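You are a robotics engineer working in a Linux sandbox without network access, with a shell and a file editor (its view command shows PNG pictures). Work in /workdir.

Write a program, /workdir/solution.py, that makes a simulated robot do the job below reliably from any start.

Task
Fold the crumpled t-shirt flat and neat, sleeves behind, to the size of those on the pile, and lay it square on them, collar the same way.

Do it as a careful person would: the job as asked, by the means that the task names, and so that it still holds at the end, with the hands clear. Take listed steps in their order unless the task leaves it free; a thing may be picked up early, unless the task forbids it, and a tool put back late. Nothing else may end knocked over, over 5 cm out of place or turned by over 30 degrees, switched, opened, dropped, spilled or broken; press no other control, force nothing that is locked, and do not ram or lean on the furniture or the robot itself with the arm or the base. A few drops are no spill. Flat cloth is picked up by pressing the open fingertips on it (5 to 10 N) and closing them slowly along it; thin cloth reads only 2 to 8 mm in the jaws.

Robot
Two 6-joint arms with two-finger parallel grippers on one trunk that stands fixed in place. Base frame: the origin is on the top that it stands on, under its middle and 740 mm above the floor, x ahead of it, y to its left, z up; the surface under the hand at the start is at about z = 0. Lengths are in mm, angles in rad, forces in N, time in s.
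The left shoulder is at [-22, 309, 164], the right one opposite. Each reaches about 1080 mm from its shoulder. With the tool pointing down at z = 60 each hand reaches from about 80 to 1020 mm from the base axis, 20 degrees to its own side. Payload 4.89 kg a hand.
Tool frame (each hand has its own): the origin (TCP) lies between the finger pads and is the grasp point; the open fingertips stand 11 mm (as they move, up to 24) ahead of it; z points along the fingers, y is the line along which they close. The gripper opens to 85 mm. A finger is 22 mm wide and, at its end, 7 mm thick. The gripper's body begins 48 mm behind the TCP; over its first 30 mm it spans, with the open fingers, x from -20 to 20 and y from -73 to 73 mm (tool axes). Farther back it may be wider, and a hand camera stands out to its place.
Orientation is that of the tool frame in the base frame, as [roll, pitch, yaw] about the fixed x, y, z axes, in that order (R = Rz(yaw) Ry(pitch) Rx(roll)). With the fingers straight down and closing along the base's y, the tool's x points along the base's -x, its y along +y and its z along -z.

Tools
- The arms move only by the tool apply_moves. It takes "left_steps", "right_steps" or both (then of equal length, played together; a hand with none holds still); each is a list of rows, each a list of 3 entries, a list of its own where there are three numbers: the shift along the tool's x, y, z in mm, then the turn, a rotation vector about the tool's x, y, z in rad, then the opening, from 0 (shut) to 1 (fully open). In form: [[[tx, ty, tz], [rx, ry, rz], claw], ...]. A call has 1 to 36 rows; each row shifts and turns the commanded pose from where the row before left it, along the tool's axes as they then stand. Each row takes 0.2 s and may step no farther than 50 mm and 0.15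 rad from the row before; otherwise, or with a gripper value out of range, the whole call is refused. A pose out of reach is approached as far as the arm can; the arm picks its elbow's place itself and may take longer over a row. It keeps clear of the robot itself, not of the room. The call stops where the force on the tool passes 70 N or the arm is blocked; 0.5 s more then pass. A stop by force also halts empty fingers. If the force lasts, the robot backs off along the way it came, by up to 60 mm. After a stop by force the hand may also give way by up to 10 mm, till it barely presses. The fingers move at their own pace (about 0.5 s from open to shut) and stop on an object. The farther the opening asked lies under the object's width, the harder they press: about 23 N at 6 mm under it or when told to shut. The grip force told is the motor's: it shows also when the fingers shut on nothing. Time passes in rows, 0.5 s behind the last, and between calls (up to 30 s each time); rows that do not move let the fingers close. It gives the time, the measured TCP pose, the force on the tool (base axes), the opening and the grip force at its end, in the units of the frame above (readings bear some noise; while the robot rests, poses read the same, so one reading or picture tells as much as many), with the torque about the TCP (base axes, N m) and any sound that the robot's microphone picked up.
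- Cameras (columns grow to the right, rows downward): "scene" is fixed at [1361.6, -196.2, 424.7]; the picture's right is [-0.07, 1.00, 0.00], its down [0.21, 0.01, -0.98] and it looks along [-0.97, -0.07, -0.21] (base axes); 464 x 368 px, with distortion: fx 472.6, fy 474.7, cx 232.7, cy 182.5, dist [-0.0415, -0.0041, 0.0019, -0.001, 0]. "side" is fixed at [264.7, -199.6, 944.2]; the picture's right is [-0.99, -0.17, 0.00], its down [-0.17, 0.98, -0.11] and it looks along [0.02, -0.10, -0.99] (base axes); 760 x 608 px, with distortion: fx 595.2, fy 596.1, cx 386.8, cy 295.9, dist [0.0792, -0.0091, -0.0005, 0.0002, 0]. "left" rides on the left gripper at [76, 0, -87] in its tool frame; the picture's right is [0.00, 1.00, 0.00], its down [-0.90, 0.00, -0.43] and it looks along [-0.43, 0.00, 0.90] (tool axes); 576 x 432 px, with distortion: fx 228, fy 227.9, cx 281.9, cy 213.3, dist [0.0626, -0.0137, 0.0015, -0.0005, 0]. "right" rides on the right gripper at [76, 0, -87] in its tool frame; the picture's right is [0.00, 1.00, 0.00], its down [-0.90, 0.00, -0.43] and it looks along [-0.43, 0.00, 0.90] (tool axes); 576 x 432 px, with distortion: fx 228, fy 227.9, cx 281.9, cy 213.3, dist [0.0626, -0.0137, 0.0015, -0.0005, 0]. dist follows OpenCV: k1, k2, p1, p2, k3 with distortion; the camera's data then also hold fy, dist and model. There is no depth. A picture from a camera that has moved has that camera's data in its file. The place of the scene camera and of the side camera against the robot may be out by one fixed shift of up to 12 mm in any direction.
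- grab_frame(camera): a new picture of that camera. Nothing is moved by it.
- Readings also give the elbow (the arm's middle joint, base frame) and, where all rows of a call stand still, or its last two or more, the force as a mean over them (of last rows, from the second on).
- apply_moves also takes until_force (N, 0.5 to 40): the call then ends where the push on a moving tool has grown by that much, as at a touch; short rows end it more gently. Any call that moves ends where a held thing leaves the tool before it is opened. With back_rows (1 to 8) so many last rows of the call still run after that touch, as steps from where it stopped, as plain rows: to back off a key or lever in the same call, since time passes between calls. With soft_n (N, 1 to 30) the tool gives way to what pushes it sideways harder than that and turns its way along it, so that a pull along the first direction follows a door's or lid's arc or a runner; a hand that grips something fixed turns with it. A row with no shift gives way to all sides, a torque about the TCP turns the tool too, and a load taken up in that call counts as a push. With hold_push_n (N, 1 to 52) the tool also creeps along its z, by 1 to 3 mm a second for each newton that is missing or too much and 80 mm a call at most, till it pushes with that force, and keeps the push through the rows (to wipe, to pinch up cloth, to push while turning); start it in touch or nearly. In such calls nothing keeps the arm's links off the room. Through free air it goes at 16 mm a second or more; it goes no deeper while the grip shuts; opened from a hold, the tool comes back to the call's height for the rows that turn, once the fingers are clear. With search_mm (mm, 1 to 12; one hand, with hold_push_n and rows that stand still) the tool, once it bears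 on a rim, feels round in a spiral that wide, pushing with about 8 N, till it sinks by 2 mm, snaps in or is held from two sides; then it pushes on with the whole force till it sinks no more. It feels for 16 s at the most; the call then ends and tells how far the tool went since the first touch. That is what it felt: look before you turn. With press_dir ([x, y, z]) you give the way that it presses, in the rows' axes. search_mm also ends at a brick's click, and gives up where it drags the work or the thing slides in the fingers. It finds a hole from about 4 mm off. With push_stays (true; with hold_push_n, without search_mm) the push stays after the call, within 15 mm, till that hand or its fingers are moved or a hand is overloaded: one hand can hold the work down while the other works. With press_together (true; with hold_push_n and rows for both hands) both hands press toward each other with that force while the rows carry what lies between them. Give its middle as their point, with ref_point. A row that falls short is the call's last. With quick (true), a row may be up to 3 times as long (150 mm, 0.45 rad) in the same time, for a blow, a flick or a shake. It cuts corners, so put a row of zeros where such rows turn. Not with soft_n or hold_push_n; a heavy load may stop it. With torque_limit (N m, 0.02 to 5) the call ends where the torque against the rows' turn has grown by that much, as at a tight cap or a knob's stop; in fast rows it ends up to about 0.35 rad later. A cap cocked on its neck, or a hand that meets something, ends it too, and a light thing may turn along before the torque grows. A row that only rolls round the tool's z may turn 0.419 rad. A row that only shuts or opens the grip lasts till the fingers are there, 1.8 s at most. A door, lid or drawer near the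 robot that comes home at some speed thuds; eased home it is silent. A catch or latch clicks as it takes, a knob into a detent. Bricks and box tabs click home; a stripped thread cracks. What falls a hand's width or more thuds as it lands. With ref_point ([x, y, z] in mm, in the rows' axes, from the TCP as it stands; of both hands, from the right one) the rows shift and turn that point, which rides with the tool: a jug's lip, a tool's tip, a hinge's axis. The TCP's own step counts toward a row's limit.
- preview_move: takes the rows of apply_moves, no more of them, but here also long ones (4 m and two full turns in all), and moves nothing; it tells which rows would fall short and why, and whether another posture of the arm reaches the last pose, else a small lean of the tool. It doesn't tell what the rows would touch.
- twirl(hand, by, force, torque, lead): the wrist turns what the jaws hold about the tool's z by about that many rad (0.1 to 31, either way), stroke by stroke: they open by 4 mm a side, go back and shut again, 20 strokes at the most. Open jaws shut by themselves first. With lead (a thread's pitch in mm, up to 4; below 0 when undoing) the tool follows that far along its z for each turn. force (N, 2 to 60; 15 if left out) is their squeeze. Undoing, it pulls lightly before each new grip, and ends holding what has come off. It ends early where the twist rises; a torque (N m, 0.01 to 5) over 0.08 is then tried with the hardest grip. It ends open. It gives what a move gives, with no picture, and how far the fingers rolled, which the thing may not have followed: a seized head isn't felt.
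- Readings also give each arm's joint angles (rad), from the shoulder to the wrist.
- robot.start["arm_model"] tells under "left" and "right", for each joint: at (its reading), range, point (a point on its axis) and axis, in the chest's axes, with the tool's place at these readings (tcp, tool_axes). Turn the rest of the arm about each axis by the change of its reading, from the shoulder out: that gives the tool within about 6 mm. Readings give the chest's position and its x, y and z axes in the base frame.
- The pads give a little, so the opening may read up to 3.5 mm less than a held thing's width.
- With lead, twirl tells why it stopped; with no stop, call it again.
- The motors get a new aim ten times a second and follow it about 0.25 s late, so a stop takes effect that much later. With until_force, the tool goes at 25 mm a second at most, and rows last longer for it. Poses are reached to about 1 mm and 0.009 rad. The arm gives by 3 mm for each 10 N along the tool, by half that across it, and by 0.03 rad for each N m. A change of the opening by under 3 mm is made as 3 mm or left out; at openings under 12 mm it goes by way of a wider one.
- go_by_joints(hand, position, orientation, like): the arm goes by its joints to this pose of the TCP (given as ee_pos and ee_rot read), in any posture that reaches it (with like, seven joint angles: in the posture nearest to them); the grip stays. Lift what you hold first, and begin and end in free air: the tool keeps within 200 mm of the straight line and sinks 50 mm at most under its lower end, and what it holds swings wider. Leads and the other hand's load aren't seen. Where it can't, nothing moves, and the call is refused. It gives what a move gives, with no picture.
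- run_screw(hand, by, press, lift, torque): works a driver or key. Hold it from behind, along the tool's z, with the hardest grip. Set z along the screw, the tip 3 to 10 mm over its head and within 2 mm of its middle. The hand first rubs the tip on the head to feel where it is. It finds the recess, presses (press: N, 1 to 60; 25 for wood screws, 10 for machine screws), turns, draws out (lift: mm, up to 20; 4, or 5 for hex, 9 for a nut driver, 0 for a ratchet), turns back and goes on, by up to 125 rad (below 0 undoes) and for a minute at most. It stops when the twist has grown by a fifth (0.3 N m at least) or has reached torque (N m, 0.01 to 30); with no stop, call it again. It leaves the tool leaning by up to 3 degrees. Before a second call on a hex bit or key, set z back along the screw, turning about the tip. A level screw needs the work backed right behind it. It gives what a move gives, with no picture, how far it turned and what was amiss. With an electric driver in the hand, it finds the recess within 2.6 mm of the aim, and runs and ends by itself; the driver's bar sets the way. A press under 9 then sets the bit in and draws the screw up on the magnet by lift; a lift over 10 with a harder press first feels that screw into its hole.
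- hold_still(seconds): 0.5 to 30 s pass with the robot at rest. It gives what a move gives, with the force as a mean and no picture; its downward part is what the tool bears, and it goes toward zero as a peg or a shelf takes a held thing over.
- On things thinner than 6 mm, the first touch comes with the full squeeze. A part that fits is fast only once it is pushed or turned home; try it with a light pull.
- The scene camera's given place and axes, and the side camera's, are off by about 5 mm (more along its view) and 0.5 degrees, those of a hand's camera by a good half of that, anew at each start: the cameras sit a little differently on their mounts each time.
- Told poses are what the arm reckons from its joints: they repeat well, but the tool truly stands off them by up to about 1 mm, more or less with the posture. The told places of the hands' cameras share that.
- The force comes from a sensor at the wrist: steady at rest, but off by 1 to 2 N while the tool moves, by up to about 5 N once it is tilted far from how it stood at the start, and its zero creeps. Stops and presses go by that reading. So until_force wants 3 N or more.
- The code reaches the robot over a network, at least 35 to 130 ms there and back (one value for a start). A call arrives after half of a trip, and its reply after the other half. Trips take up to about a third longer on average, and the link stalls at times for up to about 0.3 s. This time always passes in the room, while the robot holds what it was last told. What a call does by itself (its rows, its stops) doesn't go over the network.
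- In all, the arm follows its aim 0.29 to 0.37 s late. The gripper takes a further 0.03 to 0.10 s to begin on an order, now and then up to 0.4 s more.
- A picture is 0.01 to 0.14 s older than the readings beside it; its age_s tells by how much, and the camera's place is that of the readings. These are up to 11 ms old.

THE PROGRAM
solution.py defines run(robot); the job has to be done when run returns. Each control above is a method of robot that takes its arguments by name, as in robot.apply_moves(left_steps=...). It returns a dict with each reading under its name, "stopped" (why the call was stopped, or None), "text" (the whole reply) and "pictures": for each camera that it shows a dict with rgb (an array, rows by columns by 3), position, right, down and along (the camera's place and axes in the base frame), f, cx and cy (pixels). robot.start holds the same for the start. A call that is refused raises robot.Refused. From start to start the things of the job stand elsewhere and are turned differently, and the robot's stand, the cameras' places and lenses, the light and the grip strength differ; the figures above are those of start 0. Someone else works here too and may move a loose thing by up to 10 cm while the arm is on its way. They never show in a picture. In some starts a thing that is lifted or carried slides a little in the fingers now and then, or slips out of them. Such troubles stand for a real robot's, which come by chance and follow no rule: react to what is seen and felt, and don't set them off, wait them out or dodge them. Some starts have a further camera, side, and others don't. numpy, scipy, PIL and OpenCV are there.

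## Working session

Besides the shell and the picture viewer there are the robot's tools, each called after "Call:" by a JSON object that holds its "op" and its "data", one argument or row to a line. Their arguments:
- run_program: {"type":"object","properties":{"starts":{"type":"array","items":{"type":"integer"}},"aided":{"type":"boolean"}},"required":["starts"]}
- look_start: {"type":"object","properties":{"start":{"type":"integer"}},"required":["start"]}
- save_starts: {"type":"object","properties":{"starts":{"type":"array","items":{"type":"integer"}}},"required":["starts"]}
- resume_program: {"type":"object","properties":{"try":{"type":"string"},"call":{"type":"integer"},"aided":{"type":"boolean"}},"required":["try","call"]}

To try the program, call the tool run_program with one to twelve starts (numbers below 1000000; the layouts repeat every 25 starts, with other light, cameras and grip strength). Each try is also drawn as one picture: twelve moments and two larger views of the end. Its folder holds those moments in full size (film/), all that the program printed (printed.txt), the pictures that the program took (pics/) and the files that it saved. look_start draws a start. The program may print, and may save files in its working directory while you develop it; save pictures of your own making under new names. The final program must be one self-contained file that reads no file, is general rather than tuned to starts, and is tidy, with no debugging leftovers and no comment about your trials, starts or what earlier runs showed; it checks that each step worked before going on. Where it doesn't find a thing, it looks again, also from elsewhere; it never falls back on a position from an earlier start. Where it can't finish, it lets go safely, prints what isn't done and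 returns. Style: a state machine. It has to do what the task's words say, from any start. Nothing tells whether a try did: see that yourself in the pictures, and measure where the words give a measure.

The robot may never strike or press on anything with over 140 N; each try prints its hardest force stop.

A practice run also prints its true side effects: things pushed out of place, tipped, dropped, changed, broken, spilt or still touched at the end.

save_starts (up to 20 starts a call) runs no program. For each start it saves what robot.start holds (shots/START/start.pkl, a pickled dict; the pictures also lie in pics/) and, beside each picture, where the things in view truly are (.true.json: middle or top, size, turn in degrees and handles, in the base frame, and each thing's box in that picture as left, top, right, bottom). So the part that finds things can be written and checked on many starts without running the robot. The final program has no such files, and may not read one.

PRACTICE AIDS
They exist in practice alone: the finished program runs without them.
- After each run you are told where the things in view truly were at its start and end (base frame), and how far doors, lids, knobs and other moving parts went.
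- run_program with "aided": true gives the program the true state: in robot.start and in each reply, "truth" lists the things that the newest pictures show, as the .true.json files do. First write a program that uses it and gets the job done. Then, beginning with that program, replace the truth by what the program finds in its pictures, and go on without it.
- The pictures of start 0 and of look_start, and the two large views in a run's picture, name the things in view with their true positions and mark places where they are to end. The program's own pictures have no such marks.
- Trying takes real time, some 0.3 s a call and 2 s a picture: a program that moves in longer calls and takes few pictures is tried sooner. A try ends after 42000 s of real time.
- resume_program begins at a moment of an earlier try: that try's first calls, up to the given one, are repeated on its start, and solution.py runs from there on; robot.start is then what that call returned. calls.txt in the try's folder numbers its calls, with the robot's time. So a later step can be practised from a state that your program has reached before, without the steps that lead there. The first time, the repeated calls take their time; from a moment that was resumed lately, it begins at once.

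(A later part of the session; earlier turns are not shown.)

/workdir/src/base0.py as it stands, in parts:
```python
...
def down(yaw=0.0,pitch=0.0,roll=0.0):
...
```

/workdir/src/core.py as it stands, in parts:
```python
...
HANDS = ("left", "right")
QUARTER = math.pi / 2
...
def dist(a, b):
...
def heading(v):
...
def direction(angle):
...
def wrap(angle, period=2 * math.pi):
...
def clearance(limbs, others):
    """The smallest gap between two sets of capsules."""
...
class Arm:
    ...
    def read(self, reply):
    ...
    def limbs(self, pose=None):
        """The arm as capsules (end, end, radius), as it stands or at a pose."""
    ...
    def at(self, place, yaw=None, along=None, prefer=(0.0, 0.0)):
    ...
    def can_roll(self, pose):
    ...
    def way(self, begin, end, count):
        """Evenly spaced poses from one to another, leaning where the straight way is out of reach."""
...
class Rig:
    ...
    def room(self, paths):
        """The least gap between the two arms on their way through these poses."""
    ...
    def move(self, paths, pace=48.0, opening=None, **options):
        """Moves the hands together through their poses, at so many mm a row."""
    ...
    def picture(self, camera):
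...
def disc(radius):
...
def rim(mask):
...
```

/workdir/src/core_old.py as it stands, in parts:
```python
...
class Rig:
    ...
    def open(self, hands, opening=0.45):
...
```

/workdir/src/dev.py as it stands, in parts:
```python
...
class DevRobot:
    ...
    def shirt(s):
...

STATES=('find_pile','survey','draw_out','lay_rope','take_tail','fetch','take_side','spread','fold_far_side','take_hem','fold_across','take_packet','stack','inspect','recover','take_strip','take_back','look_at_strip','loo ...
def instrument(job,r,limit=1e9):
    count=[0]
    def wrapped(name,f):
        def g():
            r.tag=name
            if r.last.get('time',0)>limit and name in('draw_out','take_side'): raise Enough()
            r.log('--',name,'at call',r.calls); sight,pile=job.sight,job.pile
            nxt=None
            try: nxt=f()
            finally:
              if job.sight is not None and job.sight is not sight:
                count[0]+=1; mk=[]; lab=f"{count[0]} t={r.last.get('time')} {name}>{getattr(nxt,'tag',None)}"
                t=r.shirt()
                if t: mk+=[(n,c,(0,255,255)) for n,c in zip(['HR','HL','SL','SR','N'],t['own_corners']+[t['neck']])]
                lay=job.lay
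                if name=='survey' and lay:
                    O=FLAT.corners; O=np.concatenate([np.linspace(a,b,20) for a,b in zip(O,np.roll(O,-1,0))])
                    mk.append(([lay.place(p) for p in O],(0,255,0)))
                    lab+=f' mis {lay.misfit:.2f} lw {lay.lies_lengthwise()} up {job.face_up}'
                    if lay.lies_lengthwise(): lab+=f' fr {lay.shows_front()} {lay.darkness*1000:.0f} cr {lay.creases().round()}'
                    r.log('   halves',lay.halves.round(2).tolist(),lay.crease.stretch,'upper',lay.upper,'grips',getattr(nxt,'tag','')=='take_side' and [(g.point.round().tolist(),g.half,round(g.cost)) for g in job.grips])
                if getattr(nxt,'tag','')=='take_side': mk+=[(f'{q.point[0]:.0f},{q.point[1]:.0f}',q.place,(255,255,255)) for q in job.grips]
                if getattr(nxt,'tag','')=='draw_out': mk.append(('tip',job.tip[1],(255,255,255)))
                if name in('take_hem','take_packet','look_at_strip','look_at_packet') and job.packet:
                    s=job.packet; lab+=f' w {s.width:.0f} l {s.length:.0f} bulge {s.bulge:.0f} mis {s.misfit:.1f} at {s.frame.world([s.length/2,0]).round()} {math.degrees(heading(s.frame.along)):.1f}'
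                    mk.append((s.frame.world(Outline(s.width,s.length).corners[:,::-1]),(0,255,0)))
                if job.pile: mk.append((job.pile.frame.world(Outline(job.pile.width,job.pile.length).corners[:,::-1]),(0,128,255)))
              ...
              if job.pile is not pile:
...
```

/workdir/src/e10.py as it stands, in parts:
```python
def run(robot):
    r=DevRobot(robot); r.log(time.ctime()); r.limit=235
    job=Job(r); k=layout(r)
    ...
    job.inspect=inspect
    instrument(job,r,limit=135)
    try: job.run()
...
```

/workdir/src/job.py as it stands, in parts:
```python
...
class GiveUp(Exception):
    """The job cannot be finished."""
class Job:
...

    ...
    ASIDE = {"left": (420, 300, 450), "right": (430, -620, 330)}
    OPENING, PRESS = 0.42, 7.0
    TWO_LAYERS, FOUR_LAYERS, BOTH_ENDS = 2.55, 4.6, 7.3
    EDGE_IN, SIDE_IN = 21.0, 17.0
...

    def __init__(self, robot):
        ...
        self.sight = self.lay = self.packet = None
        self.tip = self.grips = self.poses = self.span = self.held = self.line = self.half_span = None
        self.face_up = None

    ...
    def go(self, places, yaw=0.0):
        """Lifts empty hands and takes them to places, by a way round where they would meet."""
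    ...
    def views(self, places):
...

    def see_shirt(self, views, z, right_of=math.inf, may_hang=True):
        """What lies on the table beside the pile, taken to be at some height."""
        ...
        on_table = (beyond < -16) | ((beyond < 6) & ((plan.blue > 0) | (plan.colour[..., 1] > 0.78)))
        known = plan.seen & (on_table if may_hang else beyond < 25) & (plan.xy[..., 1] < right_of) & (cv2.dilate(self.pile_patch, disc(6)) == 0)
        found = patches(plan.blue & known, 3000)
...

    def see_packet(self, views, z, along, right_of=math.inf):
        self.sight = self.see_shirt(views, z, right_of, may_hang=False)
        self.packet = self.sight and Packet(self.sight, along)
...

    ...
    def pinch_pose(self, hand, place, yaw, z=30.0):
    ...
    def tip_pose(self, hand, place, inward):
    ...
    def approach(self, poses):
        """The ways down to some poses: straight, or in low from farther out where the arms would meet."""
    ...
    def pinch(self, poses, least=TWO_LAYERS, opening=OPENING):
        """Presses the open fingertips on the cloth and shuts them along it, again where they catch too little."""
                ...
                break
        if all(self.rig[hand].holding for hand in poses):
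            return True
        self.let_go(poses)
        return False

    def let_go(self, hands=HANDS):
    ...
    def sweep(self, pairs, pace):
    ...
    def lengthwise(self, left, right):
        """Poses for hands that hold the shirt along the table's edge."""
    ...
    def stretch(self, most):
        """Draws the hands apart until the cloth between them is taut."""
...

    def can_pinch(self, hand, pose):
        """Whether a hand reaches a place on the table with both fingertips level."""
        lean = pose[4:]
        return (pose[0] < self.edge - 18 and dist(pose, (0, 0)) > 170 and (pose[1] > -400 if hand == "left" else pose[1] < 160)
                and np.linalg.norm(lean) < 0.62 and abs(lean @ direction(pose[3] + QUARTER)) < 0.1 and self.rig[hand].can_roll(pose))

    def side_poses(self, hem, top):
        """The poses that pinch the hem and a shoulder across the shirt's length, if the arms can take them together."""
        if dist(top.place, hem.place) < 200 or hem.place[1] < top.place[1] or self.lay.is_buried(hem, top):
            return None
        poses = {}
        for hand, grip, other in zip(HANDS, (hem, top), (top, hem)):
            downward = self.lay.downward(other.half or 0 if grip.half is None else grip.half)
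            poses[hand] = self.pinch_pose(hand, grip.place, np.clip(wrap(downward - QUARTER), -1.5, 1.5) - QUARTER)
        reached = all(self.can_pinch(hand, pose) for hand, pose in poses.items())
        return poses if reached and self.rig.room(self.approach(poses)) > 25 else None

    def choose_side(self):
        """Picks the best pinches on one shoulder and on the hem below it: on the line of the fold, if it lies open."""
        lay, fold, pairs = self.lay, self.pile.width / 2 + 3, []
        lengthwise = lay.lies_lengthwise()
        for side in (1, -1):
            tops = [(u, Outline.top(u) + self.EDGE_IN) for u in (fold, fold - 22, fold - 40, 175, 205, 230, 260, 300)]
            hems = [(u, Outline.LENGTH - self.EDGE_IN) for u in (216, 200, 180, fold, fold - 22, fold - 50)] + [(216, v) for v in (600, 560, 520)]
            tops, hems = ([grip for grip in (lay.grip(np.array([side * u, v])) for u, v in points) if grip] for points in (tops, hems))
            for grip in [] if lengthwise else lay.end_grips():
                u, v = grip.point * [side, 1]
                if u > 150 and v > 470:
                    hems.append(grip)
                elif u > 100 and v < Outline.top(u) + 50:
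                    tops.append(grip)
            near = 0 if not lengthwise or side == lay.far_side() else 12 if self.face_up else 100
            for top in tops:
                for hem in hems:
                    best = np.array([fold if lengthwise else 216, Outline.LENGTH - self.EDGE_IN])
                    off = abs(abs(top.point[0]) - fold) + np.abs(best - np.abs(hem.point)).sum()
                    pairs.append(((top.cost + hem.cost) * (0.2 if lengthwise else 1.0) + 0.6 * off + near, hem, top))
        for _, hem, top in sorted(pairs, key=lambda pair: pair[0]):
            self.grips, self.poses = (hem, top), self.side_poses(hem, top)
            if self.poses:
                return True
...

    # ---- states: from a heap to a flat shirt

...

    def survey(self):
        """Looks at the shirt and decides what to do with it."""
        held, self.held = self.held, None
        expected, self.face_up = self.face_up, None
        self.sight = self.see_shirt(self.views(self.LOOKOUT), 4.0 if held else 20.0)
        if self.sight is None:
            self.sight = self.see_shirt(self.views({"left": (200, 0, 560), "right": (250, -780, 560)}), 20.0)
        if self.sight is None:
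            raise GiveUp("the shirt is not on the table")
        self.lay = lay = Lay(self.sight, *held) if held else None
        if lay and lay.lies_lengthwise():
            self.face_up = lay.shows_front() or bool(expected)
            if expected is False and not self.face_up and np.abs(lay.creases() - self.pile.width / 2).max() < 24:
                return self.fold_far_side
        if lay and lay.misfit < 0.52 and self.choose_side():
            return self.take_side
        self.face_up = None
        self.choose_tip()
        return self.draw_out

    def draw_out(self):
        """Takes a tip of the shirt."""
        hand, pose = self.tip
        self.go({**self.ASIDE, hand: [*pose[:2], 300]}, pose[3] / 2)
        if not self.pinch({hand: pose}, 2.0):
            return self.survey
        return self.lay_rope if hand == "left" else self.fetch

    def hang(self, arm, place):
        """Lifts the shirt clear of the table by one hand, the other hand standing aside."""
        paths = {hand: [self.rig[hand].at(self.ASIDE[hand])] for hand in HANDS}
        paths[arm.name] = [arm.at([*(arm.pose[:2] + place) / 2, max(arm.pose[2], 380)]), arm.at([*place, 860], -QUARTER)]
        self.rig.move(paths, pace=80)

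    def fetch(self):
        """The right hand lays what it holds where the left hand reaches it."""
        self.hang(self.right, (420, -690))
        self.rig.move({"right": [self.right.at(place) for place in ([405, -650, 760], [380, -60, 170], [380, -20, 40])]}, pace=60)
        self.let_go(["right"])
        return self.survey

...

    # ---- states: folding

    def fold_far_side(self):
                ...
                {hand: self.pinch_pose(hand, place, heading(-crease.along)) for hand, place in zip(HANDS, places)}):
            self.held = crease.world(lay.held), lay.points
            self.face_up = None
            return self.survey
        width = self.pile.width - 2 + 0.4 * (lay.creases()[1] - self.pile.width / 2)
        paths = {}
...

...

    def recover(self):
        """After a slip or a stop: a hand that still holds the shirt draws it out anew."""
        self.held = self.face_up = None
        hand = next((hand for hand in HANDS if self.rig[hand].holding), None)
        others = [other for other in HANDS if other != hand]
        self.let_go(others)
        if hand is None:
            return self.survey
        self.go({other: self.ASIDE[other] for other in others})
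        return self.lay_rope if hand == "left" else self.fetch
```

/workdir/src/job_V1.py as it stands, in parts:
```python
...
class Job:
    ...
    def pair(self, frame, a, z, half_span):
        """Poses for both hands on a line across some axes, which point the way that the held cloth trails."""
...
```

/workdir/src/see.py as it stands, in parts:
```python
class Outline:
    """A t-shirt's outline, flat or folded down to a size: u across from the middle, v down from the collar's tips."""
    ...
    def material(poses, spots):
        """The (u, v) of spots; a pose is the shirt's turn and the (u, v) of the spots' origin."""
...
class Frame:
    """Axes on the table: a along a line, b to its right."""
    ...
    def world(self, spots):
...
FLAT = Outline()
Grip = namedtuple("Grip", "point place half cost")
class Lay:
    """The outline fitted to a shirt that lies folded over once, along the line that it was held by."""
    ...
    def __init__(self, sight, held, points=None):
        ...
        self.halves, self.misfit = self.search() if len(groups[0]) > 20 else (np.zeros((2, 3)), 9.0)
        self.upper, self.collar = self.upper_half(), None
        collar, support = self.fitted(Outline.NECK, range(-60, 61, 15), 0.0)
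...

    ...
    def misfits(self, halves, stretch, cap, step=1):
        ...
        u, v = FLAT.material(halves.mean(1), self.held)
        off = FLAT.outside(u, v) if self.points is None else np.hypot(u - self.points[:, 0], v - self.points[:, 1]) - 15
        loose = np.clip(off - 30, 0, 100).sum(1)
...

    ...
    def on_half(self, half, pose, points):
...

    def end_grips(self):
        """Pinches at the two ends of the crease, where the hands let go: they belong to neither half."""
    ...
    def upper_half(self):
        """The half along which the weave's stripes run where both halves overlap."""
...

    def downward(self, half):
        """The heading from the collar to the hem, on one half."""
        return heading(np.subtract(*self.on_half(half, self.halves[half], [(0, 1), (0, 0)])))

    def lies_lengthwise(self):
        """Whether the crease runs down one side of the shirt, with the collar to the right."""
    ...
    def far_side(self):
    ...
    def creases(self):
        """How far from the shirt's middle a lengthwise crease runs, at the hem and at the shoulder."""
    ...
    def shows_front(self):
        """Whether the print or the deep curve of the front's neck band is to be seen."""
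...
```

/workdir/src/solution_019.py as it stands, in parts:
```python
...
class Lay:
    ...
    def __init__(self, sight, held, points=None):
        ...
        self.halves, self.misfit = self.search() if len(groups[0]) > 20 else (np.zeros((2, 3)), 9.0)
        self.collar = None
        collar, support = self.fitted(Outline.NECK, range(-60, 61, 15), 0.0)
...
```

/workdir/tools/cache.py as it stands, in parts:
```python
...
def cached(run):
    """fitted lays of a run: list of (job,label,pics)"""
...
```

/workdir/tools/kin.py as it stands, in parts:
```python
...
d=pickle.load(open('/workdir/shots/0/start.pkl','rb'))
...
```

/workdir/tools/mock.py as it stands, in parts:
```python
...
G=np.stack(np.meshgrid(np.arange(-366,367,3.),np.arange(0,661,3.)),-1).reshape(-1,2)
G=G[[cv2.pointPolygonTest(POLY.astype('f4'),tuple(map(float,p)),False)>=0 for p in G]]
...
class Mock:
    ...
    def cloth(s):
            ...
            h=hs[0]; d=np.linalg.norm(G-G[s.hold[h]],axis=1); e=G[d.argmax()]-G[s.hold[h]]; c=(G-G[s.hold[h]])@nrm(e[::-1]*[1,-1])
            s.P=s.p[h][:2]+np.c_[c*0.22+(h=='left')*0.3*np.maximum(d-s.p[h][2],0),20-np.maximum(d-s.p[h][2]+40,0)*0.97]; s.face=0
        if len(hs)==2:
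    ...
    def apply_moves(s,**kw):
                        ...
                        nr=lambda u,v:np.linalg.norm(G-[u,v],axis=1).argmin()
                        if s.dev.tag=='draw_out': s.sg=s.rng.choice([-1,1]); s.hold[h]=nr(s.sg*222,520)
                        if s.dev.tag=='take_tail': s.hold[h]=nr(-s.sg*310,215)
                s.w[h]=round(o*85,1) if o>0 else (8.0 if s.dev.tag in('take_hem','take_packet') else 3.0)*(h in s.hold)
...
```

```bash
cd /workdir && cp src/job.py src/job_Y.py && cp src/see.py src/see_Y.py && python3 - <<'EOF'
import re
s=open('src/see.py').read()
a=s.index('    def end_grips(self):'); b=s.index('    def downward(self, half):')
s=s[:a]+'''    def ends(self):
        """The (u, v) at the two ends of the crease, where the hands laid it down."""
        return np.array(FLAT.material(self.halves.mean(0), self.held))[:, 0].T

'''+s[b:]
s=s.replace('''    def downward(self, half):
        """The heading from the collar to the hem, on one half."""
        return heading(np.subtract(*self.on_half(half, self.halves[half], [(0, 1), (0, 0)])))
''','''    def way(self, grip, step=(0, 1)):
        """The heading of a step in (u, v) from a grip."""
        return heading(np.subtract(*self.on_half(grip.half, self.halves[grip.half], [step, (0, 0)])))
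''')
s=s.replace("self.upper, self.collar = self.upper_half(), None","self.collar = None")
s=s.replace("np.hypot(u - self.points[:, 0], v - self.points[:, 1]) - 15","np.hypot(np.abs(u) - self.points[:, 0], v - self.points[:, 1]) - 15")
open('src/see.py','w').write(s)

s=open('src/job.py').read()
def between(a,b,new):
    global s
    i=s.index(a); j=s.index(b,i); s=s[:i]+new+s[j:]
s=s.replace("self.tip = self.grips = self.poses = self.span = self.held = self.line = self.half_span = None\n        self.face_up = None",
 "self.grips = self.poses = self.points = self.span = self.held = self.line = self.half_span = None\n        self.face_up, self.missed = None, []")
s=s.replace("def see_shirt(self, views, z, right_of=math.inf, may_hang=True):","def see_shirt(self, views, z, between=(-math.inf, math.inf), may_hang=True):")
s=s.replace("known = plan.seen & (on_table if may_hang else beyond < 25) & (plan.xy[..., 1] < right_of) & (cv2.dilate(self.pile_patch, disc(6)) == 0)",
"known = plan.seen & (on_table if may_hang else beyond < 25) & (cv2.dilate(self.pile_patch, disc(6)) == 0)\n        known &= (plan.xy[..., 1] > between[0]) & (plan.xy[..., 1] < between[1])")
s=s.replace("self.sight = self.see_shirt(views, z, right_of, may_hang=False)","self.sight = self.see_shirt(views, z, (-math.inf, right_of), may_hang=False)")
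s=s.replace('''        if all(self.rig[hand].holding for hand in poses):
            return True
        self.let_go(poses)
        return False
''','''        missed = [pose for hand, pose in poses.items() if not self.rig[hand].holding]
        self.missed = self.missed + missed if missed else []
        if missed:
            self.let_go(poses)
        return not missed
''')
between('    def can_pinch(','    # ---- states: from a heap','''    def can_pinch(self, hand, pose):
        """Whether a hand reaches a place on the table with both fingertips level, and has not missed there."""
        lean = pose[4:]
        return (pose[0] < self.edge - 18 and dist(pose, (0, 0)) > 170 and (pose[1] > -400 if hand == "left" else pose[1] < 160)
                and np.linalg.norm(lean) < 0.62 and abs(lean @ direction(pose[3] + QUARTER)) < 0.1
                and self.rig[hand].can_roll(pose) and all(dist(pose, place) > 15 for place in self.missed))

    def grips_at(self, side, points):
        return [grip for grip in (self.lay.grip(np.array([side * u, v])) for u, v in points) if grip]

    def shoulder_grips(self, side, acrosses):
        return self.grips_at(side, [(u, Outline.top(u) + self.EDGE_IN) for u in acrosses])

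    def choose_side(self):
        """Picks the best pinches on one shoulder and on the hem below it: on the line of the fold, if it lies open."""
        lay, fold, pairs = self.lay, self.pile.width / 2 + 3, []
        for side in (1, -1):
            if self.left.holding:
                corner = np.multiply(self.CORNER, (side, 1))
                hems = [Grip(corner, self.left.pose[:2], None, 0.0)] if dist(lay.ends()[0], corner) < 85 else []
            else:
                hems = self.grips_at(side, [(u, Outline.LENGTH - self.EDGE_IN) for u in (fold, fold - 22, fold - 50, 180, 200, 216)])
            near = 0 if self.face_up is None or side == lay.far_side() else 12 if self.face_up else 100
            for top in self.shoulder_grips(side, (fold, fold - 22, fold - 40, 175, 205, 230)):
                pairs += [((top.cost + hem.cost) * (1.0 if self.left.holding else 0.2) + near
                           + 0.6 * (abs(abs(top.point[0]) - fold) + abs(abs(hem.point[0]) - fold)), hem, top) for hem in hems]
        for _, hem, top in sorted(pairs, key=lambda pair: pair[0]):
            self.grips = hem, top
            self.poses = {hand: self.pinch_pose(hand, grip.place, np.clip(wrap(lay.way(grip) - QUARTER), -1.5, 1.5) - QUARTER)
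                          for hand, grip in zip(HANDS, self.grips) if grip.half is not None}
            if all(self.can_pinch(*entry) for entry in self.poses.items()) and self.rig.room(self.approach(self.poses)) > 25:
                return True
        return False

    def choose_shoulder(self):
        """Picks the end of a shoulder for the right hand: hung from there, a corner of the hem is the lowest part."""
        grips = [grip for side in (1, -1) for grip in self.shoulder_grips(side, (230, 205, 260, 175, 300, 143))]
        for grip in sorted(grips, key=lambda grip: grip.cost + 0.3 * abs(abs(grip.point[0]) - 230) + 0.1 * grip.place[1]):
            self.points = np.array([np.multiply(self.CORNER, (-np.sign(grip.point[0]), 1)), grip.point])
            self.poses = {"right": self.tip_pose("right", grip.place, self.lay.way(grip, self.points[0] - grip.point))}
            if self.can_pinch("right", self.poses["right"]):
                return True
        return False

    def choose_tip(self):
        """Picks what sticks out most of a shirt whose parts cannot be told."""
        sight, self.points = self.sight, None
        for hand in HANDS:
            for place in sight.rim[np.argsort(-np.linalg.norm(sight.rim - sight.middle, axis=1))][::12]:
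                self.poses = {hand: self.tip_pose(hand, *sight.inward(place, 19 if self.lay else 26))}
                if self.can_pinch(hand, self.poses[hand]):
                    return
        raise GiveUp("the shirt lies out of reach")

''')
between('    def survey(self):','    # ---- states: folding','''    def survey(self):
        """Looks at the shirt and decides what to do with it."""
        held, self.held = self.held, None
        expected, self.face_up = self.face_up, None
        free = {hand: place for hand, place in self.LOOKOUT.items() if not self.rig[hand].holding}
        self.sight = self.see_shirt(self.views(free), 4.0 if held else 20.0)
        if self.sight is None and len(free) == 2:
            self.sight = self.see_shirt(self.views({"left": (200, 0, 560), "right": (250, -780, 560)}), 20.0)
            if self.sight is None:
                raise GiveUp("the shirt is not on the table")
        self.lay = lay = Lay(self.sight, *held) if held and self.sight else None
        if self.left.holding:
            if lay and lay.misfit < 0.55 and self.choose_side():
                return self.take_side
            self.let_go(["left"])
            self.held = held and (held[0], None)
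            return self.survey
        if lay and lay.lies_lengthwise():
            self.face_up = lay.shows_front() or bool(expected)
            if expected is False and not self.face_up and np.abs(lay.creases() - self.pile.width / 2).max() < 24 and len(self.missed) < 2:
                return self.fold_far_side
            if self.choose_side():
                return self.take_side
        self.face_up = None
        if not (lay and lay.misfit < 0.62 and self.choose_shoulder()):
            self.choose_tip()
        return self.draw_out

    def look_again(self):
        """After a pinch that missed, the shirt still lies as it was laid."""
        self.held = self.lay and (self.lay.crease.world(self.lay.held), self.lay.points)
        return self.survey

    def draw_out(self):
        """Takes the shirt by one hand."""
        (hand, pose), = self.poses.items()
        self.go({**self.ASIDE, hand: [*pose[:2], 300]}, pose[3] / 2)
        return self.lay_rope if self.pinch(self.poses, 2.0) else self.look_again

    def holder(self):
        """The hand that holds the shirt, and the other."""
        return (self.left, self.right) if self.left.holding else (self.right, self.left)

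    def lay_rope(self):
        """Hangs the shirt from one hand and lowers its tail, the part farthest from the grip, on the table."""
        arm, other = self.holder()
        high, *way = self.ROPE[arm.name]
        aside = other.at(self.ASIDE[other.name])
        self.rig.move({arm.name: [arm.at([*(arm.pose[:2] + high[:2]) / 2, max(arm.pose[2], 380)]), arm.at(high, -QUARTER)],
                       other.name: [aside]}, pace=80)
        self.rig.move({arm.name: [arm.at(place) for place in way], other.name: [aside, other.at(self.BY_ROPE[other.name], 0.0)]}, pace=60)
        return self.take_tail

    def take_tail(self):
        """Pinches that tail with the other hand."""
        arm, other = self.holder()
        head = arm.pose
        self.sight = sight = self.see_shirt([self.rig.picture(other.name)], 10.0, sorted(head[1] + other.side * np.array([20, 700])))
        if sight is None:
            self.let_go()
            return self.survey
        place, inward = sight.inward(sight.rim[np.argmax(np.linalg.norm(sight.rim - head[:2], axis=1))], 17)
        if not self.pinch({other.name: self.tip_pose(other.name, np.minimum(place, (self.edge - 18, math.inf)), inward)}, 2.0):
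            return self.recover
        self.span = min(dist(place, head) + head[2] - 100, 660), 800
        return self.spread

    def take_side(self):
        """Pinches the hem and a shoulder on one side of the shirt."""
        hem, top = self.grips
        turns_over = self.face_up is not None and top.point[0] * self.lay.far_side() > 0
        if not self.pinch(self.poses):
            self.face_up = self.face_up or None
            return self.look_again
        length, apart = dist(top.point, hem.point), dist(top.place, hem.place)
        self.span = (apart + 12, apart + 30) if abs(length - apart) < 25 and hem.half is not None else (length - 15, length + 58)
        self.points = np.array([hem.point, top.point])
        self.face_up = not self.face_up if turns_over else self.face_up or None
        return self.spread

    def near_line(self, span):
        """Where the hands let go: the far side's line of fold is to end on the table, the cloth clear of the arm's foot."""
        left, xs = -100.0, np.full(2, 172.0)
        if self.face_up is False:
            left, xs = -130.0, np.array([204.0, 138.0])
        elif self.points is not None:
            xs = np.clip(self.edge - 14 - np.abs(self.points[:, 0]) - self.pile.width / 2, 138, 200)
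            xs += max(0, 152 - xs.mean())
        return Frame((xs[0], left), (xs[0] - xs[1], span))

    def spread(self):
        """Hangs the shirt from both hands beyond the table's edge, and drags it back over the edge to lie flat."""
        span, most = self.span
        beyond = self.edge + 85
        hung = [np.array([beyond - 30, -350 + way * span / 2, 570]) for way in (1, -1)]
        rise = [arm.at([*(0.75 * arm.pose[:2] + 0.25 * place[:2]), max(arm.pose[2], 260)], 0.75 * arm.pose[3] - 0.25 * QUARTER)
                for arm, place in zip((self.left, self.right), hung)]
        self.sweep([rise, self.lengthwise(*hung)], 75)
        self.stretch(most)
        span = dist(self.left.pose, self.right.pose)
        line = self.near_line(span)
        ends = line.world([(0, 0), (4 - span, 0)])
        outside = [np.array([beyond, line.world([0, beyond - 300])[0, 1] - back]) for back in (0, span)]
        self.sweep([self.lengthwise(*([*place, 490] for place in outside)),
                    self.lengthwise(*([*(place - [20, 0]), 70] for place in outside)),
                    self.lengthwise(*([*(end + 90 * line.across), 44] for end in ends)),
                    self.lengthwise(*([*(end + 20 * line.across), 38] for end in ends)),
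                    self.lengthwise(*([*end, 37] for end in ends))], [70, 70, 42 if self.face_up is False else 52, 24, 10])
        slantwise = self.points is not None and self.points[:, 0].prod() < 0
        self.let_go(["right"] if slantwise else HANDS)
        self.held = ends, self.points
        return self.survey

''')
s=s.replace('''            self.held = crease.world(lay.held), lay.points
            self.face_up = None
            return self.survey
''','''            self.face_up = None if any(place is None for place in places) else False
            return self.look_again
''')
i=s.index('    def recover(self):')
s=s[:i]+'''    def recover(self):
        """After a slip or a stop: a hand that still holds the shirt draws it out anew."""
        self.held = self.face_up = None
        if clearance(self.left.limbs(), self.right.limbs()) < 15:
            self.let_go()
            self.rig.move({hand: [arm.at(arm.pose[:3] + [0, 80 * arm.side, 0], prefer=arm.pose[4:])] for hand, arm in self.rig.arm.items()})
        arm, other = self.holder()
        self.let_go([other.name])
        if not arm.holding or len(self.missed) > 1:
            self.let_go()
            return self.survey
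        if arm is self.left or self.points is None:
            self.points = None
        else:
            self.points[0] = np.multiply(self.CORNER, (-np.sign(self.points[1, 0]), 1))
        self.go({other.name: self.ASIDE[other.name]})
        return self.lay_rope
'''
s=s.replace('''    OPENING, PRESS = 0.42, 7.0
''','''    ROPE = {"left": [(440, -200, 860), (430, -145, 760), (330, 70, 510), (315, 80, 420)],
            "right": [(440, -190, 880), (435, -245, 790), (400, -470, 550), (400, -480, 460)]}
    BY_ROPE = {"left": (380, 40, 500), "right": (380, -470, 500)}
    OPENING, PRESS, CORNER = 0.42, 7.0, (224.0, 648.0)
''')
open('src/job.py','w').write(s)

s=open('src/dev.py').read()
s=s.replace("lay.crease.stretch,'upper',lay.upper,'grips'","lay.crease.stretch,'ends',lay.ends().round().tolist(),'grips'")
s=s.replace("mk.append(('tip',job.tip[1],(255,255,255)))","mk.append(('tip' if job.points is None else str(job.points[1].round()),list(job.poses.values())[0],(255,255,255)))")
s=s.replace("'take_strip','take_back','look_at_strip','look_at_packet')\ndef","'look_again')\ndef")
open('src/dev.py','w').write(s)
s=open('src/e10.py').read().replace('r.limit=235','r.limit=290').replace('limit=135','limit=178'); open('src/e10.py','w').write(s)
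s=open('tools/mock.py').read()
s=s.replace("s.P=s.p[h][:2]+np.c_[c*0.22+(h=='left')*0.3*np.maximum(d-s.p[h][2],0),20-np.maximum(d-s.p[h][2]+40,0)*0.97]; s.face=0",
"s.P=s.p[h][:2]+np.c_[c*0.22+(h=='left')*0.3*np.maximum(d-s.p[h][2],0),(20-np.maximum(d-s.p[h][2]+40,0)*0.97)*(1 if h=='left' else -1)]; s.face=0; s.far=d.argmax()")
s=s.replace("if s.dev.tag=='draw_out': s.sg=","if s.dev.tag=='draw_out' and h=='left': s.sg=")
s=s.replace("if s.dev.tag=='take_tail': s.hold[h]=nr(-s.sg*310,215)","if s.dev.tag=='take_tail': s.hold[h]=nr(-s.sg*330,205) if h=='right' else nr(*(G[s.far]*0.97+[0,10]))\n                        for k in s.top: s.top[k]=0")
open('tools/mock.py','w').write(s)
EOF
cat > tools/t22.py <<'EOF'
exec(open('tools/cache.py').read())
for run in [os.path.basename(p) for p in sorted(glob.glob('runs/020_*'))]:
  for job,lab,pics in cached(run):
    lay=job.lay
    if lay.misfit>0.62: continue
    ok=job.choose_shoulder()
    print(run[9:],lab.split()[0],'mis %.2f'%lay.misfit,ok and (job.points[1].round(),job.poses['right'].round(2).tolist()))
EOF
python3 tools/t22.py; cat src/core.py src/see.py src/job.py src/dev.py src/e10.py > solution.py && python3 tools/mock.py 0 2 9 2>&1 | tail -40; grep -v '^#' /tmp/mock0/log.txt | cut -c1-200 | head -70
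```

```text
38 3 mis 0.33 (array([205.,  89.]), [264.53, -678.59, 30.0, -1.26, 0.0, 0.0])
39 3 mis 0.27 (array([230., 107.]), [221.75, -657.94, 30.0, -1.31, 0.0, 0.0])
39 4 mis 0.46 False
39 6 mis 0.18 (array([-300.,  158.]), [519.27, -562.46, 30.0, 0.01, 0.0, 0.0])
40 3 mis 0.29 (array([230., 107.]), [248.54, -673.5, 30.0, -1.32, 0.0, 0.0])
40 6 mis 0.33 (array([-205.,   89.]), [438.4, -461.3, 30.0, -0.23, 0.0, 0.0])
40 7 mis 0.22 (array([-205.,   89.]), [520.67, -729.11, 30.0, -1.12, 0.0, 0.0])
41 3 mis 0.42 (array([175.,  75.]), [262.48, -611.33, 30.0, -1.22, 0.0, 0.04])
42 3 mis 0.28 (array([230., 107.]), [229.78, -666.82, 30.0, -1.32, 0.0, 0.0])
42 6 mis 0.16 (array([-143.,   61.]), [501.31, -332.79, 30.0, 0.26, 0.0, 0.0])
42 8 mis 0.27 (array([230., 107.]), [442.29, -347.23, 30.0, 0.24, 0.0, 0.0])
43 3 mis 0.33 (array([230., 107.]), [265.14, -702.6, 30.0, -1.24, 0.0, 0.0])
43 4 mis 0.02 False
44 3 mis 0.29 (array([230., 107.]), [259.39, -675.01, 30.0, -1.26, 0.0, 0.0])
45 3 mis 0.28 (array([230., 107.]), [237.92, -686.55, 30.0, -1.3, 0.0, 0.0])
45 4 mis 0.52 (array([230., 107.]), [408.22, -694.68, 30.0, -1.05, 0.0, 0.0])
45 8 mis 0.26 (array([-230.,  107.]), [471.64, -323.77, 30.0, 0.56, 0.0, 0.0])
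46 3 mis 0.27 (array([230., 107.]), [251.18, -731.95, 30.0, -1.32, 0.0, 0.0])
46 4 mis 0.58 False
46 6 mis 0.35 (array([230., 107.]), [453.3, -530.24, 30.0, -0.3, 0.0, 0.0])
46 7 mis 0.30 (array([-230.,  107.]), [461.06, -671.76, 30.0, -1.08, 0.0, 0.0])
47 3 mis 0.26 (array([230., 107.]), [238.76, -660.48, 30.0, -1.32, 0.0, 0.0])
48 3 mis 0.27 (array([230., 107.]), [234.51, -675.26, 30.0, -1.3, 0.0, 0.0])
48 4 mis 0.40 False
48 6 mis 0.32 (array([230., 107.]), [485.01, -474.37, 30.0, -0.09, 0.0, 0.0])
48 8 mis 0.51 (array([205.,  89.]), [458.87, -591.22, 30.0, -0.48, 0.0, 0.0])
49 3 mis 0.32 (array([230., 107.]), [237.2, -697.34, 30.0, -1.27, 0.0, 0.0])
49 4 mis 0.41 False
49 6 mis 0.20 (array([-260.,  129.]), [488.17, -589.04, 30.0, -0.16, 0.0, 0.0])
crash
start 0 sim time 107
crash
start 2 sim time 107
crash
start 9 sim time 106
Tue Dec 29 16:02:23 2026
layout 0 0.4 45.0 46.0
-- find_pile at call 0
   pile [[348. 294.]] -0.0 277 365 top 39.0 edge 552.0
-- survey at call 7
   1 t=10.4 survey>draw_out
-- draw_out at call 10
-- lay_rope at call 13
-- take_tail at call 15
   2 t=29.8 take_tail>spread
-- spread at call 18
-- survey at call 24
   halves [[-2.08, 54.0, 360.0], [-2.09, 56.0, 360.0]] 0.985 ends [[-243.0, 528.0], [353.0, 192.0]] grips False
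   3 t=45.0 survey>draw_out mis 0.04 lw False up None
-- draw_out at call 27
-- lay_rope at call 30
-- take_tail at call 32
   4 t=65.6 take_tail>spread
-- spread at call 35
-- survey at call 42
   halves [[2.43, 4.0, 378.0], [2.44, 6.0, 378.0]] 0.985 ends [[251.0, 666.0], [-241.0, 90.0]] grips [([224.0, 648.0], None, 0), ([142.0, 60.0], 1, 0)]
   5 t=81.6 survey>take_side mis 0.04 lw False up None
-- take_side at call 44
-- spread at call 46
-- survey at call 50
   halves [[3.0, 176.0, 355.0], [3.0, 176.0, 355.0]] 1.0 ends [[220.0, 663.0], [132.0, 47.0]] grips [([-142.0, 639.0], 0, 8), ([-142.0, 60.0], 0, 0)]
   6 t=100.8 survey>take_side mis 0.07 lw True up False fr False 0 cr [216. 141.]
-- take_side at call 53
Traceback (most recent call last):
  File "/workdir/solution.py", line 1248, in run
    try: job.run()
         ~~~~~~~^^
  File "/workdir/solution.py", line 672, in run
    state = state()
  File "/workdir/solution.py", line 1192, in g
    try: nxt=f()
             ~^^
  File "/workdir/solution.py", line 978, in take_side
    if not self.pinch(self.poses):
           ~~~~~~~~~~^^^^^^^^^^^^
  File "/workdir/solution.py", line 788, in pinch
    self.rig.fingers(hands, [opening] * 3 + [*np.linspace(opening, 0, round(opening / 0.09) + 1)], hold_push_n=self.PRESS + attempt)
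    ~~~~~~~~~~~~~~~~^^^^^^^^^^^^^^^^^^^^^^^^^^^^^^^^^^^^^^^^^^^^^^^^^^^^^^^^^^^^^^^^^^^^^^^^^^^^^^^^^^^^^^^^^^^^^^^^^^^^^^^^^^^^^^^^
  File "/workdir/solution.py", line 234, in fingers
    self.play({hand: rows for hand in hands}, **options)
    ~~~~~~~~~^^^^^^^^^^^^^^^^^^^^^^^^^^^^^^^^^^^^^^^^^^^
  File "/workdir/solution.py", line 170, in play
    reply = self.robot.apply_moves(**{hand + "_steps": r for hand, r in rows.items()}, **options)
  File "/workdir/solution.py", line 1143, in apply_moves
    rep=s.r.apply_moves(**kw); s.calls+=1
  File "/workdir/tools/mock.py", line 64, in apply_moves
    assert np.linalg.norm(d)<=50*k+1e-6 and np.linalg.norm(rv)<=0.15*k and 0<=o<=1,(d,rv,o)
                              ~~~~^~~~~
TypeError: can only concatenate str (not "float") to str

Tue Dec 29 16:02:31 2026
```

```bash
cd /workdir && sed -i 's/for k in s.top: s.top\[k\]=0/for kk in s.top: s.top[kk]=0/' tools/mock.py && python3 tools/mock.py 0 2 9 2>&1 | tail -40; grep -v '^#\|^--' /tmp/mock0/log.txt | cut -c1-200 | tail -22
```

```text
  ARMS 165 fold_across (28, 14, [520.0, 170.0, 300.0], [274.0, 170.0, 300.0])
  ARMS 182 take_packet (36, 11, [583.0, -179.0, 130.0], [343.0, -179.0, 130.0])
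  ARMS 200 stack (31, 3, [216.0, 417.0, 85.0], [216.0, 171.0, 85.0])
  ARMS 203 inspect (36, 0, [216.0, 417.0, 160.0], [216.0, 171.0, 160.0])
start 0 sim time 204
  ARMS 165 fold_across (28, 14, [520.0, 170.0, 300.0], [274.0, 170.0, 300.0])
  ARMS 181 take_packet (36, 11, [583.0, -179.0, 130.0], [343.0, -179.0, 130.0])
  ARMS 200 stack (29, 4, [213.0, 417.0, 79.0], [213.0, 171.0, 79.0])
  ARMS 203 inspect (35, 0, [213.0, 417.0, 154.0], [213.0, 171.0, 154.0])
start 2 sim time 204
  ARMS 145 fold_across (22, 14, [517.0, 170.0, 300.0], [277.0, 170.0, 300.0])
start 9 sim time 183
Tue Dec 29 16:02:53 2026
layout 0 0.4 45.0 46.0
   pile [[348. 294.]] -0.0 277 365 top 39.0 edge 552.0
   1 t=10.4 survey>draw_out
   2 t=29.8 take_tail>spread
   halves [[-2.08, 54.0, 360.0], [-2.09, 56.0, 360.0]] 0.985 ends [[-243.0, 528.0], [353.0, 192.0]] grips False
   3 t=45.0 survey>draw_out mis 0.04 lw False up None
   4 t=65.6 take_tail>spread
   halves [[2.43, 4.0, 378.0], [2.44, 6.0, 378.0]] 0.985 ends [[251.0, 666.0], [-241.0, 90.0]] grips [([224.0, 648.0], None, 0), ([142.0, 60.0], 1, 0)]
   5 t=81.6 survey>take_side mis 0.04 lw False up None
   halves [[3.0, 176.0, 355.0], [3.0, 176.0, 355.0]] 1.0 ends [[220.0, 663.0], [132.0, 47.0]] grips [([-142.0, 639.0], 0, 8), ([-142.0, 60.0], 0, 0)]
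   6 t=100.8 survey>take_side mis 0.07 lw True up False fr False 0 cr [216. 141.]
   halves [[-3.13, 130.0, 350.0], [-3.13, 130.0, 350.0]] 1.0 ends [[127.0, 641.0], [133.0, 59.0]] grips [([-142.0, 639.0], 0, 0), ([-142.0, 60.0], 0, 0)]
   7 t=119.2 survey>take_side mis 0.07 lw True up True fr True 0 cr [127. 139.]
   halves [[3.14, 135.0, 347.0], [3.14, 135.0, 347.0]] 1.0 ends [[134.0, 638.0], [136.0, 56.0]] grips False
   8 t=138.0 survey>fold_far_side mis 0.06 lw True up False fr False 0 cr [134. 140.]
   9 t=160.6 take_hem>fold_across w 273 l 656 bulge 3 mis 0.9 at [[ 284. -447.]] 83.8
   10 t=169.6 fold_across>take_packet
   11 t=185.6 take_packet>stack w 273 l 346 bulge 1 mis 0.8 at [[ 373. -121.]] 90.0
   pile [[347. 294.]] -0.0 277 363 top 39.0 edge 552.0
FINAL {'name': 'blue work t-shirt', 'centre': [309.0, -197.0, 16.0], 'corners': [[504.0, -195.0, 24.0], [330.0, 41.0, 23.0], [157.0, -327.0, 41.0], [392.0, -402.0, 30.0]], 'top_z': 62.0, 'own_corners'
Tue Dec 29 16:03:07 2026
```

Call:
{"op": "run_program", "data": {
  "starts": [50,51,52,53,54,55,56,58,59,60,61,62],
  "aided": true
}}

```text
start 50: the program ran to its end; ended at 212 s after 102 calls; force stops 0; side effects: none; picture: runs/021_start50/film.png
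truly, at the start (base frame, mm): blue work t-shirt middle [309.0, -197.0, 16.0], its own corners (two of the hem, then the upper outer ends) [[358.0, -182.0, 36.0], [266.0, -102.0, 38.0], [250.0, -196.0, 35.0], [386.0, -224.0, 43.0]], the middle of its top edge [216.0, -293.0, 35.0], 30% lying open
truly, at the end (base frame, mm): blue work t-shirt middle [352.0, -146.0, 12.0], its own corners (two of the hem, then the upper outer ends) [[285.0, -262.0, 32.0], [463.0, -288.0, 30.0], [487.0, -216.0, 5.0], [417.0, -207.0, 5.0]], the middle of its top edge [342.0, -317.0, 2.0], 28% lying open

start 51: the program ran to its end; ended at 198 s after 82 calls; force stops 0; side effects: none; picture: runs/021_start51/film.png
truly, at the start (base frame, mm): blue work t-shirt middle [304.0, -154.0, 16.0], its own corners (two of the hem, then the upper outer ends) [[349.0, -131.0, 36.0], [245.0, -66.0, 38.0], [245.0, -162.0, 35.0], [384.0, -167.0, 43.0]], the middle of its top edge [228.0, -264.0, 35.0], 30% lying open
truly, at the end (base frame, mm): blue work t-shirt middle [348.0, -495.0, 1.0], its own corners (two of the hem, then the upper outer ends) [[261.0, -115.0, 4.0], [562.0, -163.0, -31.0], [566.0, -714.0, -74.0], [335.0, -669.0, 16.0]], the middle of its top edge [259.0, -789.0, 2.0], 75% lying open

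start 52: the program ran to its end; ended at 291 s after 125 calls; force stops 0; side effects: work tee is still touched; picture: runs/021_start52/film.png
truly, at the start (base frame, mm): blue work t-shirt middle [289.0, -202.0, 16.0], its own corners (two of the hem, then the upper outer ends) [[324.0, -165.0, 36.0], [204.0, -140.0, 38.0], [236.0, -230.0, 35.0], [369.0, -187.0, 43.0]], the middle of its top edge [255.0, -331.0, 35.0], 29% lying open
truly, at the end (base frame, mm): blue work t-shirt middle [498.0, 294.0, -80.0], its own corners (two of the hem, then the upper outer ends) [[267.0, 216.0, 68.0], [284.0, 440.0, 77.0], [531.0, 515.0, -224.0], [591.0, 217.0, -247.0]], the middle of its top edge [549.0, 287.0, -339.0], 30% lying open; folded blue t-shirt middle [347.0, 294.0, 29.0], turned 91.0 degrees; folded blue t-shirt middle [329.0, 289.0, 9.0], turned 89.0 degrees

start 53: the program ran to its end; ended at 192 s after 84 calls; force stops 0; side effects: none; picture: runs/021_start53/film.png
truly, at the start (base frame, mm): blue work t-shirt middle [281.0, -151.0, 16.0], its own corners (two of the hem, then the upper outer ends) [[324.0, -125.0, 36.0], [216.0, -68.0, 38.0], [223.0, -164.0, 35.0], [362.0, -158.0, 43.0]], the middle of its top edge [214.0, -266.0, 35.0], 29% lying open; folded blue t-shirt middle [347.0, 294.0, 29.0], turned 91.0 degrees; folded blue t-shirt middle [329.0, 289.0, 9.0], turned 89.0 degrees
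truly, at the end (base frame, mm): blue work t-shirt middle [289.0, -415.0, 6.0], its own corners (two of the hem, then the upper outer ends) [[558.0, -303.0, 1.0], [250.0, -91.0, 2.0], [502.0, -318.0, 7.0], [298.0, -777.0, 4.0]], the middle of its top edge [336.0, -644.0, 11.0], 52% lying open

start 54: the program ran to its end; ended at 288 s after 135 calls; force stops 0; side effects: none; picture: runs/021_start54/film.png
truly, at the start (base frame, mm): blue work t-shirt middle [270.0, -202.0, 16.0], its own corners (two of the hem, then the upper outer ends) [[303.0, -164.0, 36.0], [183.0, -144.0, 38.0], [218.0, -232.0, 35.0], [349.0, -184.0, 43.0]], the middle of its top edge [242.0, -333.0, 35.0], 29% lying open; folded blue t-shirt middle [346.0, 294.0, 29.0], turned 91.0 degrees; folded blue t-shirt middle [329.0, 289.0, 9.0], turned 89.0 degrees
truly, at the end (base frame, mm): blue work t-shirt middle [412.0, 331.0, 58.0], its own corners (two of the hem, then the upper outer ends) [[244.0, 228.0, 44.0], [231.0, 444.0, 24.0], [342.0, 410.0, 55.0], [382.0, 375.0, 88.0]], the middle of its top edge [389.0, 459.0, 40.0], 29% lying open

start 55: the program ran to its end; ended at 228 s after 107 calls; force stops 0; side effects: none; picture: runs/021_start55/film.png
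truly, at the start (base frame, mm): blue work t-shirt middle [284.0, -181.0, 16.0], its own corners (two of the hem, then the upper outer ends) [[334.0, -175.0, 36.0], [259.0, -78.0, 38.0], [225.0, -168.0, 35.0], [354.0, -221.0, 43.0]], the middle of its top edge [174.0, -257.0, 35.0], 30% lying open
truly, at the end (base frame, mm): blue work t-shirt middle [485.0, 308.0, -65.0], its own corners (two of the hem, then the upper outer ends) [[223.0, 233.0, 56.0], [207.0, 452.0, 46.0], [553.0, 480.0, -212.0], [593.0, 242.0, -219.0]], the middle of its top edge [543.0, 298.0, -314.0], 33% lying open

start 56: the program ran to its end; ended at 207 s after 84 calls; force stops 0; side effects: none; picture: runs/021_start56/film.png
truly, at the start (base frame, mm): blue work t-shirt middle [298.0, -200.0, 16.0], its own corners (two of the hem, then the upper outer ends) [[346.0, -185.0, 36.0], [253.0, -105.0, 38.0], [238.0, -199.0, 35.0], [374.0, -226.0, 43.0]], the middle of its top edge [205.0, -297.0, 35.0], 30% lying open; folded blue t-shirt middle [347.0, 294.0, 29.0], turned 91.0 degrees; folded blue t-shirt middle [329.0, 289.0, 9.0], turned 89.0 degrees
truly, at the end (base frame, mm): blue work t-shirt middle [368.0, -463.0, -3.0], its own corners (two of the hem, then the upper outer ends) [[568.0, -142.0, -29.0], [193.0, -93.0, 4.0], [355.0, -599.0, 11.0], [573.0, -644.0, -129.0]], the middle of its top edge [326.0, -758.0, 2.0], 74% lying open

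start 58: the program ran to its end; ended at 180 s after 81 calls; force stops 0; side effects: none; picture: runs/021_start58/film.png
truly, at the start (base frame, mm): blue work t-shirt middle [286.0, -156.0, 16.0], its own corners (two of the hem, then the upper outer ends) [[332.0, -136.0, 36.0], [232.0, -66.0, 38.0], [226.0, -161.0, 35.0], [365.0, -174.0, 43.0]], the middle of its top edge [204.0, -262.0, 35.0], 30% lying open
truly, at the end (base frame, mm): blue work t-shirt middle [293.0, -501.0, 7.0], its own corners (two of the hem, then the upper outer ends) [[271.0, -165.0, 4.0], [421.0, -232.0, 2.0], [465.0, -675.0, 2.0], [421.0, -596.0, 14.0]], the middle of its top edge [152.0, -812.0, 19.0], 55% lying open

start 59: the program ran to its end; ended at 187 s after 82 calls; force stops 0; side effects: work tee is still touched; picture: runs/021_start59/film.png
truly, at the start (base frame, mm): blue work t-shirt middle [326.0, -277.0, 16.0], its own corners (two of the hem, then the upper outer ends) [[370.0, -253.0, 36.0], [264.0, -192.0, 38.0], [267.0, -287.0, 35.0], [406.0, -288.0, 43.0]], the middle of its top edge [253.0, -389.0, 35.0], 30% lying open; folded blue t-shirt middle [347.0, 244.0, 29.0], turned 91.0 degrees
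truly, at the end (base frame, mm): blue work t-shirt middle [273.0, -495.0, 5.0], its own corners (two of the hem, then the upper outer ends) [[165.0, -95.0, 1.0], [461.0, -361.0, 11.0], [227.0, -836.0, 2.0], [560.0, -434.0, 6.0]], the middle of its top edge [356.0, -754.0, 2.0], 56% lying open; folded blue t-shirt middle [329.0, 239.0, 9.0], turned 89.0 degrees; folded blue t-shirt middle [347.0, 244.0, 29.0], turned 91.0 degrees

start 60: the program ran to its end; ended at 186 s after 84 calls; force stops 0; side effects: none; picture: runs/021_start60/film.png
truly, at the start (base frame, mm): blue work t-shirt middle [274.0, -186.0, 16.0], its own corners (two of the hem, then the upper outer ends) [[323.0, -172.0, 36.0], [232.0, -90.0, 38.0], [214.0, -184.0, 35.0], [350.0, -213.0, 43.0]], the middle of its top edge [180.0, -281.0, 35.0], 30% lying open
truly, at the end (base frame, mm): blue work t-shirt middle [344.0, -469.0, 2.0], its own corners (two of the hem, then the upper outer ends) [[415.0, -250.0, 14.0], [230.0, -195.0, 2.0], [354.0, -576.0, 5.0], [577.0, -626.0, -122.0]], the middle of its top edge [321.0, -764.0, 2.0], 61% lying open

start 61: the program ran to its end; ended at 200 s after 88 calls; force stops 0; side effects: work tee is still touched; picture: runs/021_start61/film.png
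truly, at the start (base frame, mm): blue work t-shirt middle [296.0, -235.0, 16.0], its own corners (two of the hem, then the upper outer ends) [[335.0, -202.0, 36.0], [218.0, -163.0, 38.0], [240.0, -256.0, 35.0], [377.0, -229.0, 43.0]], the middle of its top edge [248.0, -359.0, 35.0], 29% lying open; folded blue t-shirt middle [347.0, 294.0, 29.0], turned 91.0 degrees; folded blue t-shirt middle [329.0, 289.0, 9.0], turned 89.0 degrees
truly, at the end (base frame, mm): blue work t-shirt middle [279.0, -517.0, 10.0], its own corners (two of the hem, then the upper outer ends) [[374.0, -311.0, 4.0], [291.0, -156.0, 3.0], [528.0, -554.0, 1.0], [178.0, -806.0, 1.0]], the middle of its top edge [244.0, -791.0, 7.0], 52% lying open; folded blue t-shirt middle [329.0, 289.0, 9.0], turned 89.0 degrees; folded blue t-shirt middle [347.0, 294.0, 29.0], turned 91.0 degrees

start 62: the program ran to its end; ended at 196 s after 89 calls; force stops 0; side effects: none; picture: runs/021_start62/film.png
truly, at the start (base frame, mm): blue work t-shirt middle [338.0, -174.0, 16.0], its own corners (two of the hem, then the upper outer ends) [[384.0, -154.0, 36.0], [284.0, -84.0, 38.0], [278.0, -179.0, 35.0], [417.0, -192.0, 43.0]], the middle of its top edge [256.0, -280.0, 35.0], 30% lying open
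truly, at the end (base frame, mm): blue work t-shirt middle [360.0, -454.0, -3.0], its own corners (two of the hem, then the upper outer ends) [[556.0, -99.0, 2.0], [166.0, -111.0, 2.0], [362.0, -586.0, 12.0], [567.0, -628.0, -135.0]], the middle of its top edge [332.0, -758.0, 2.0], 73% lying open
```

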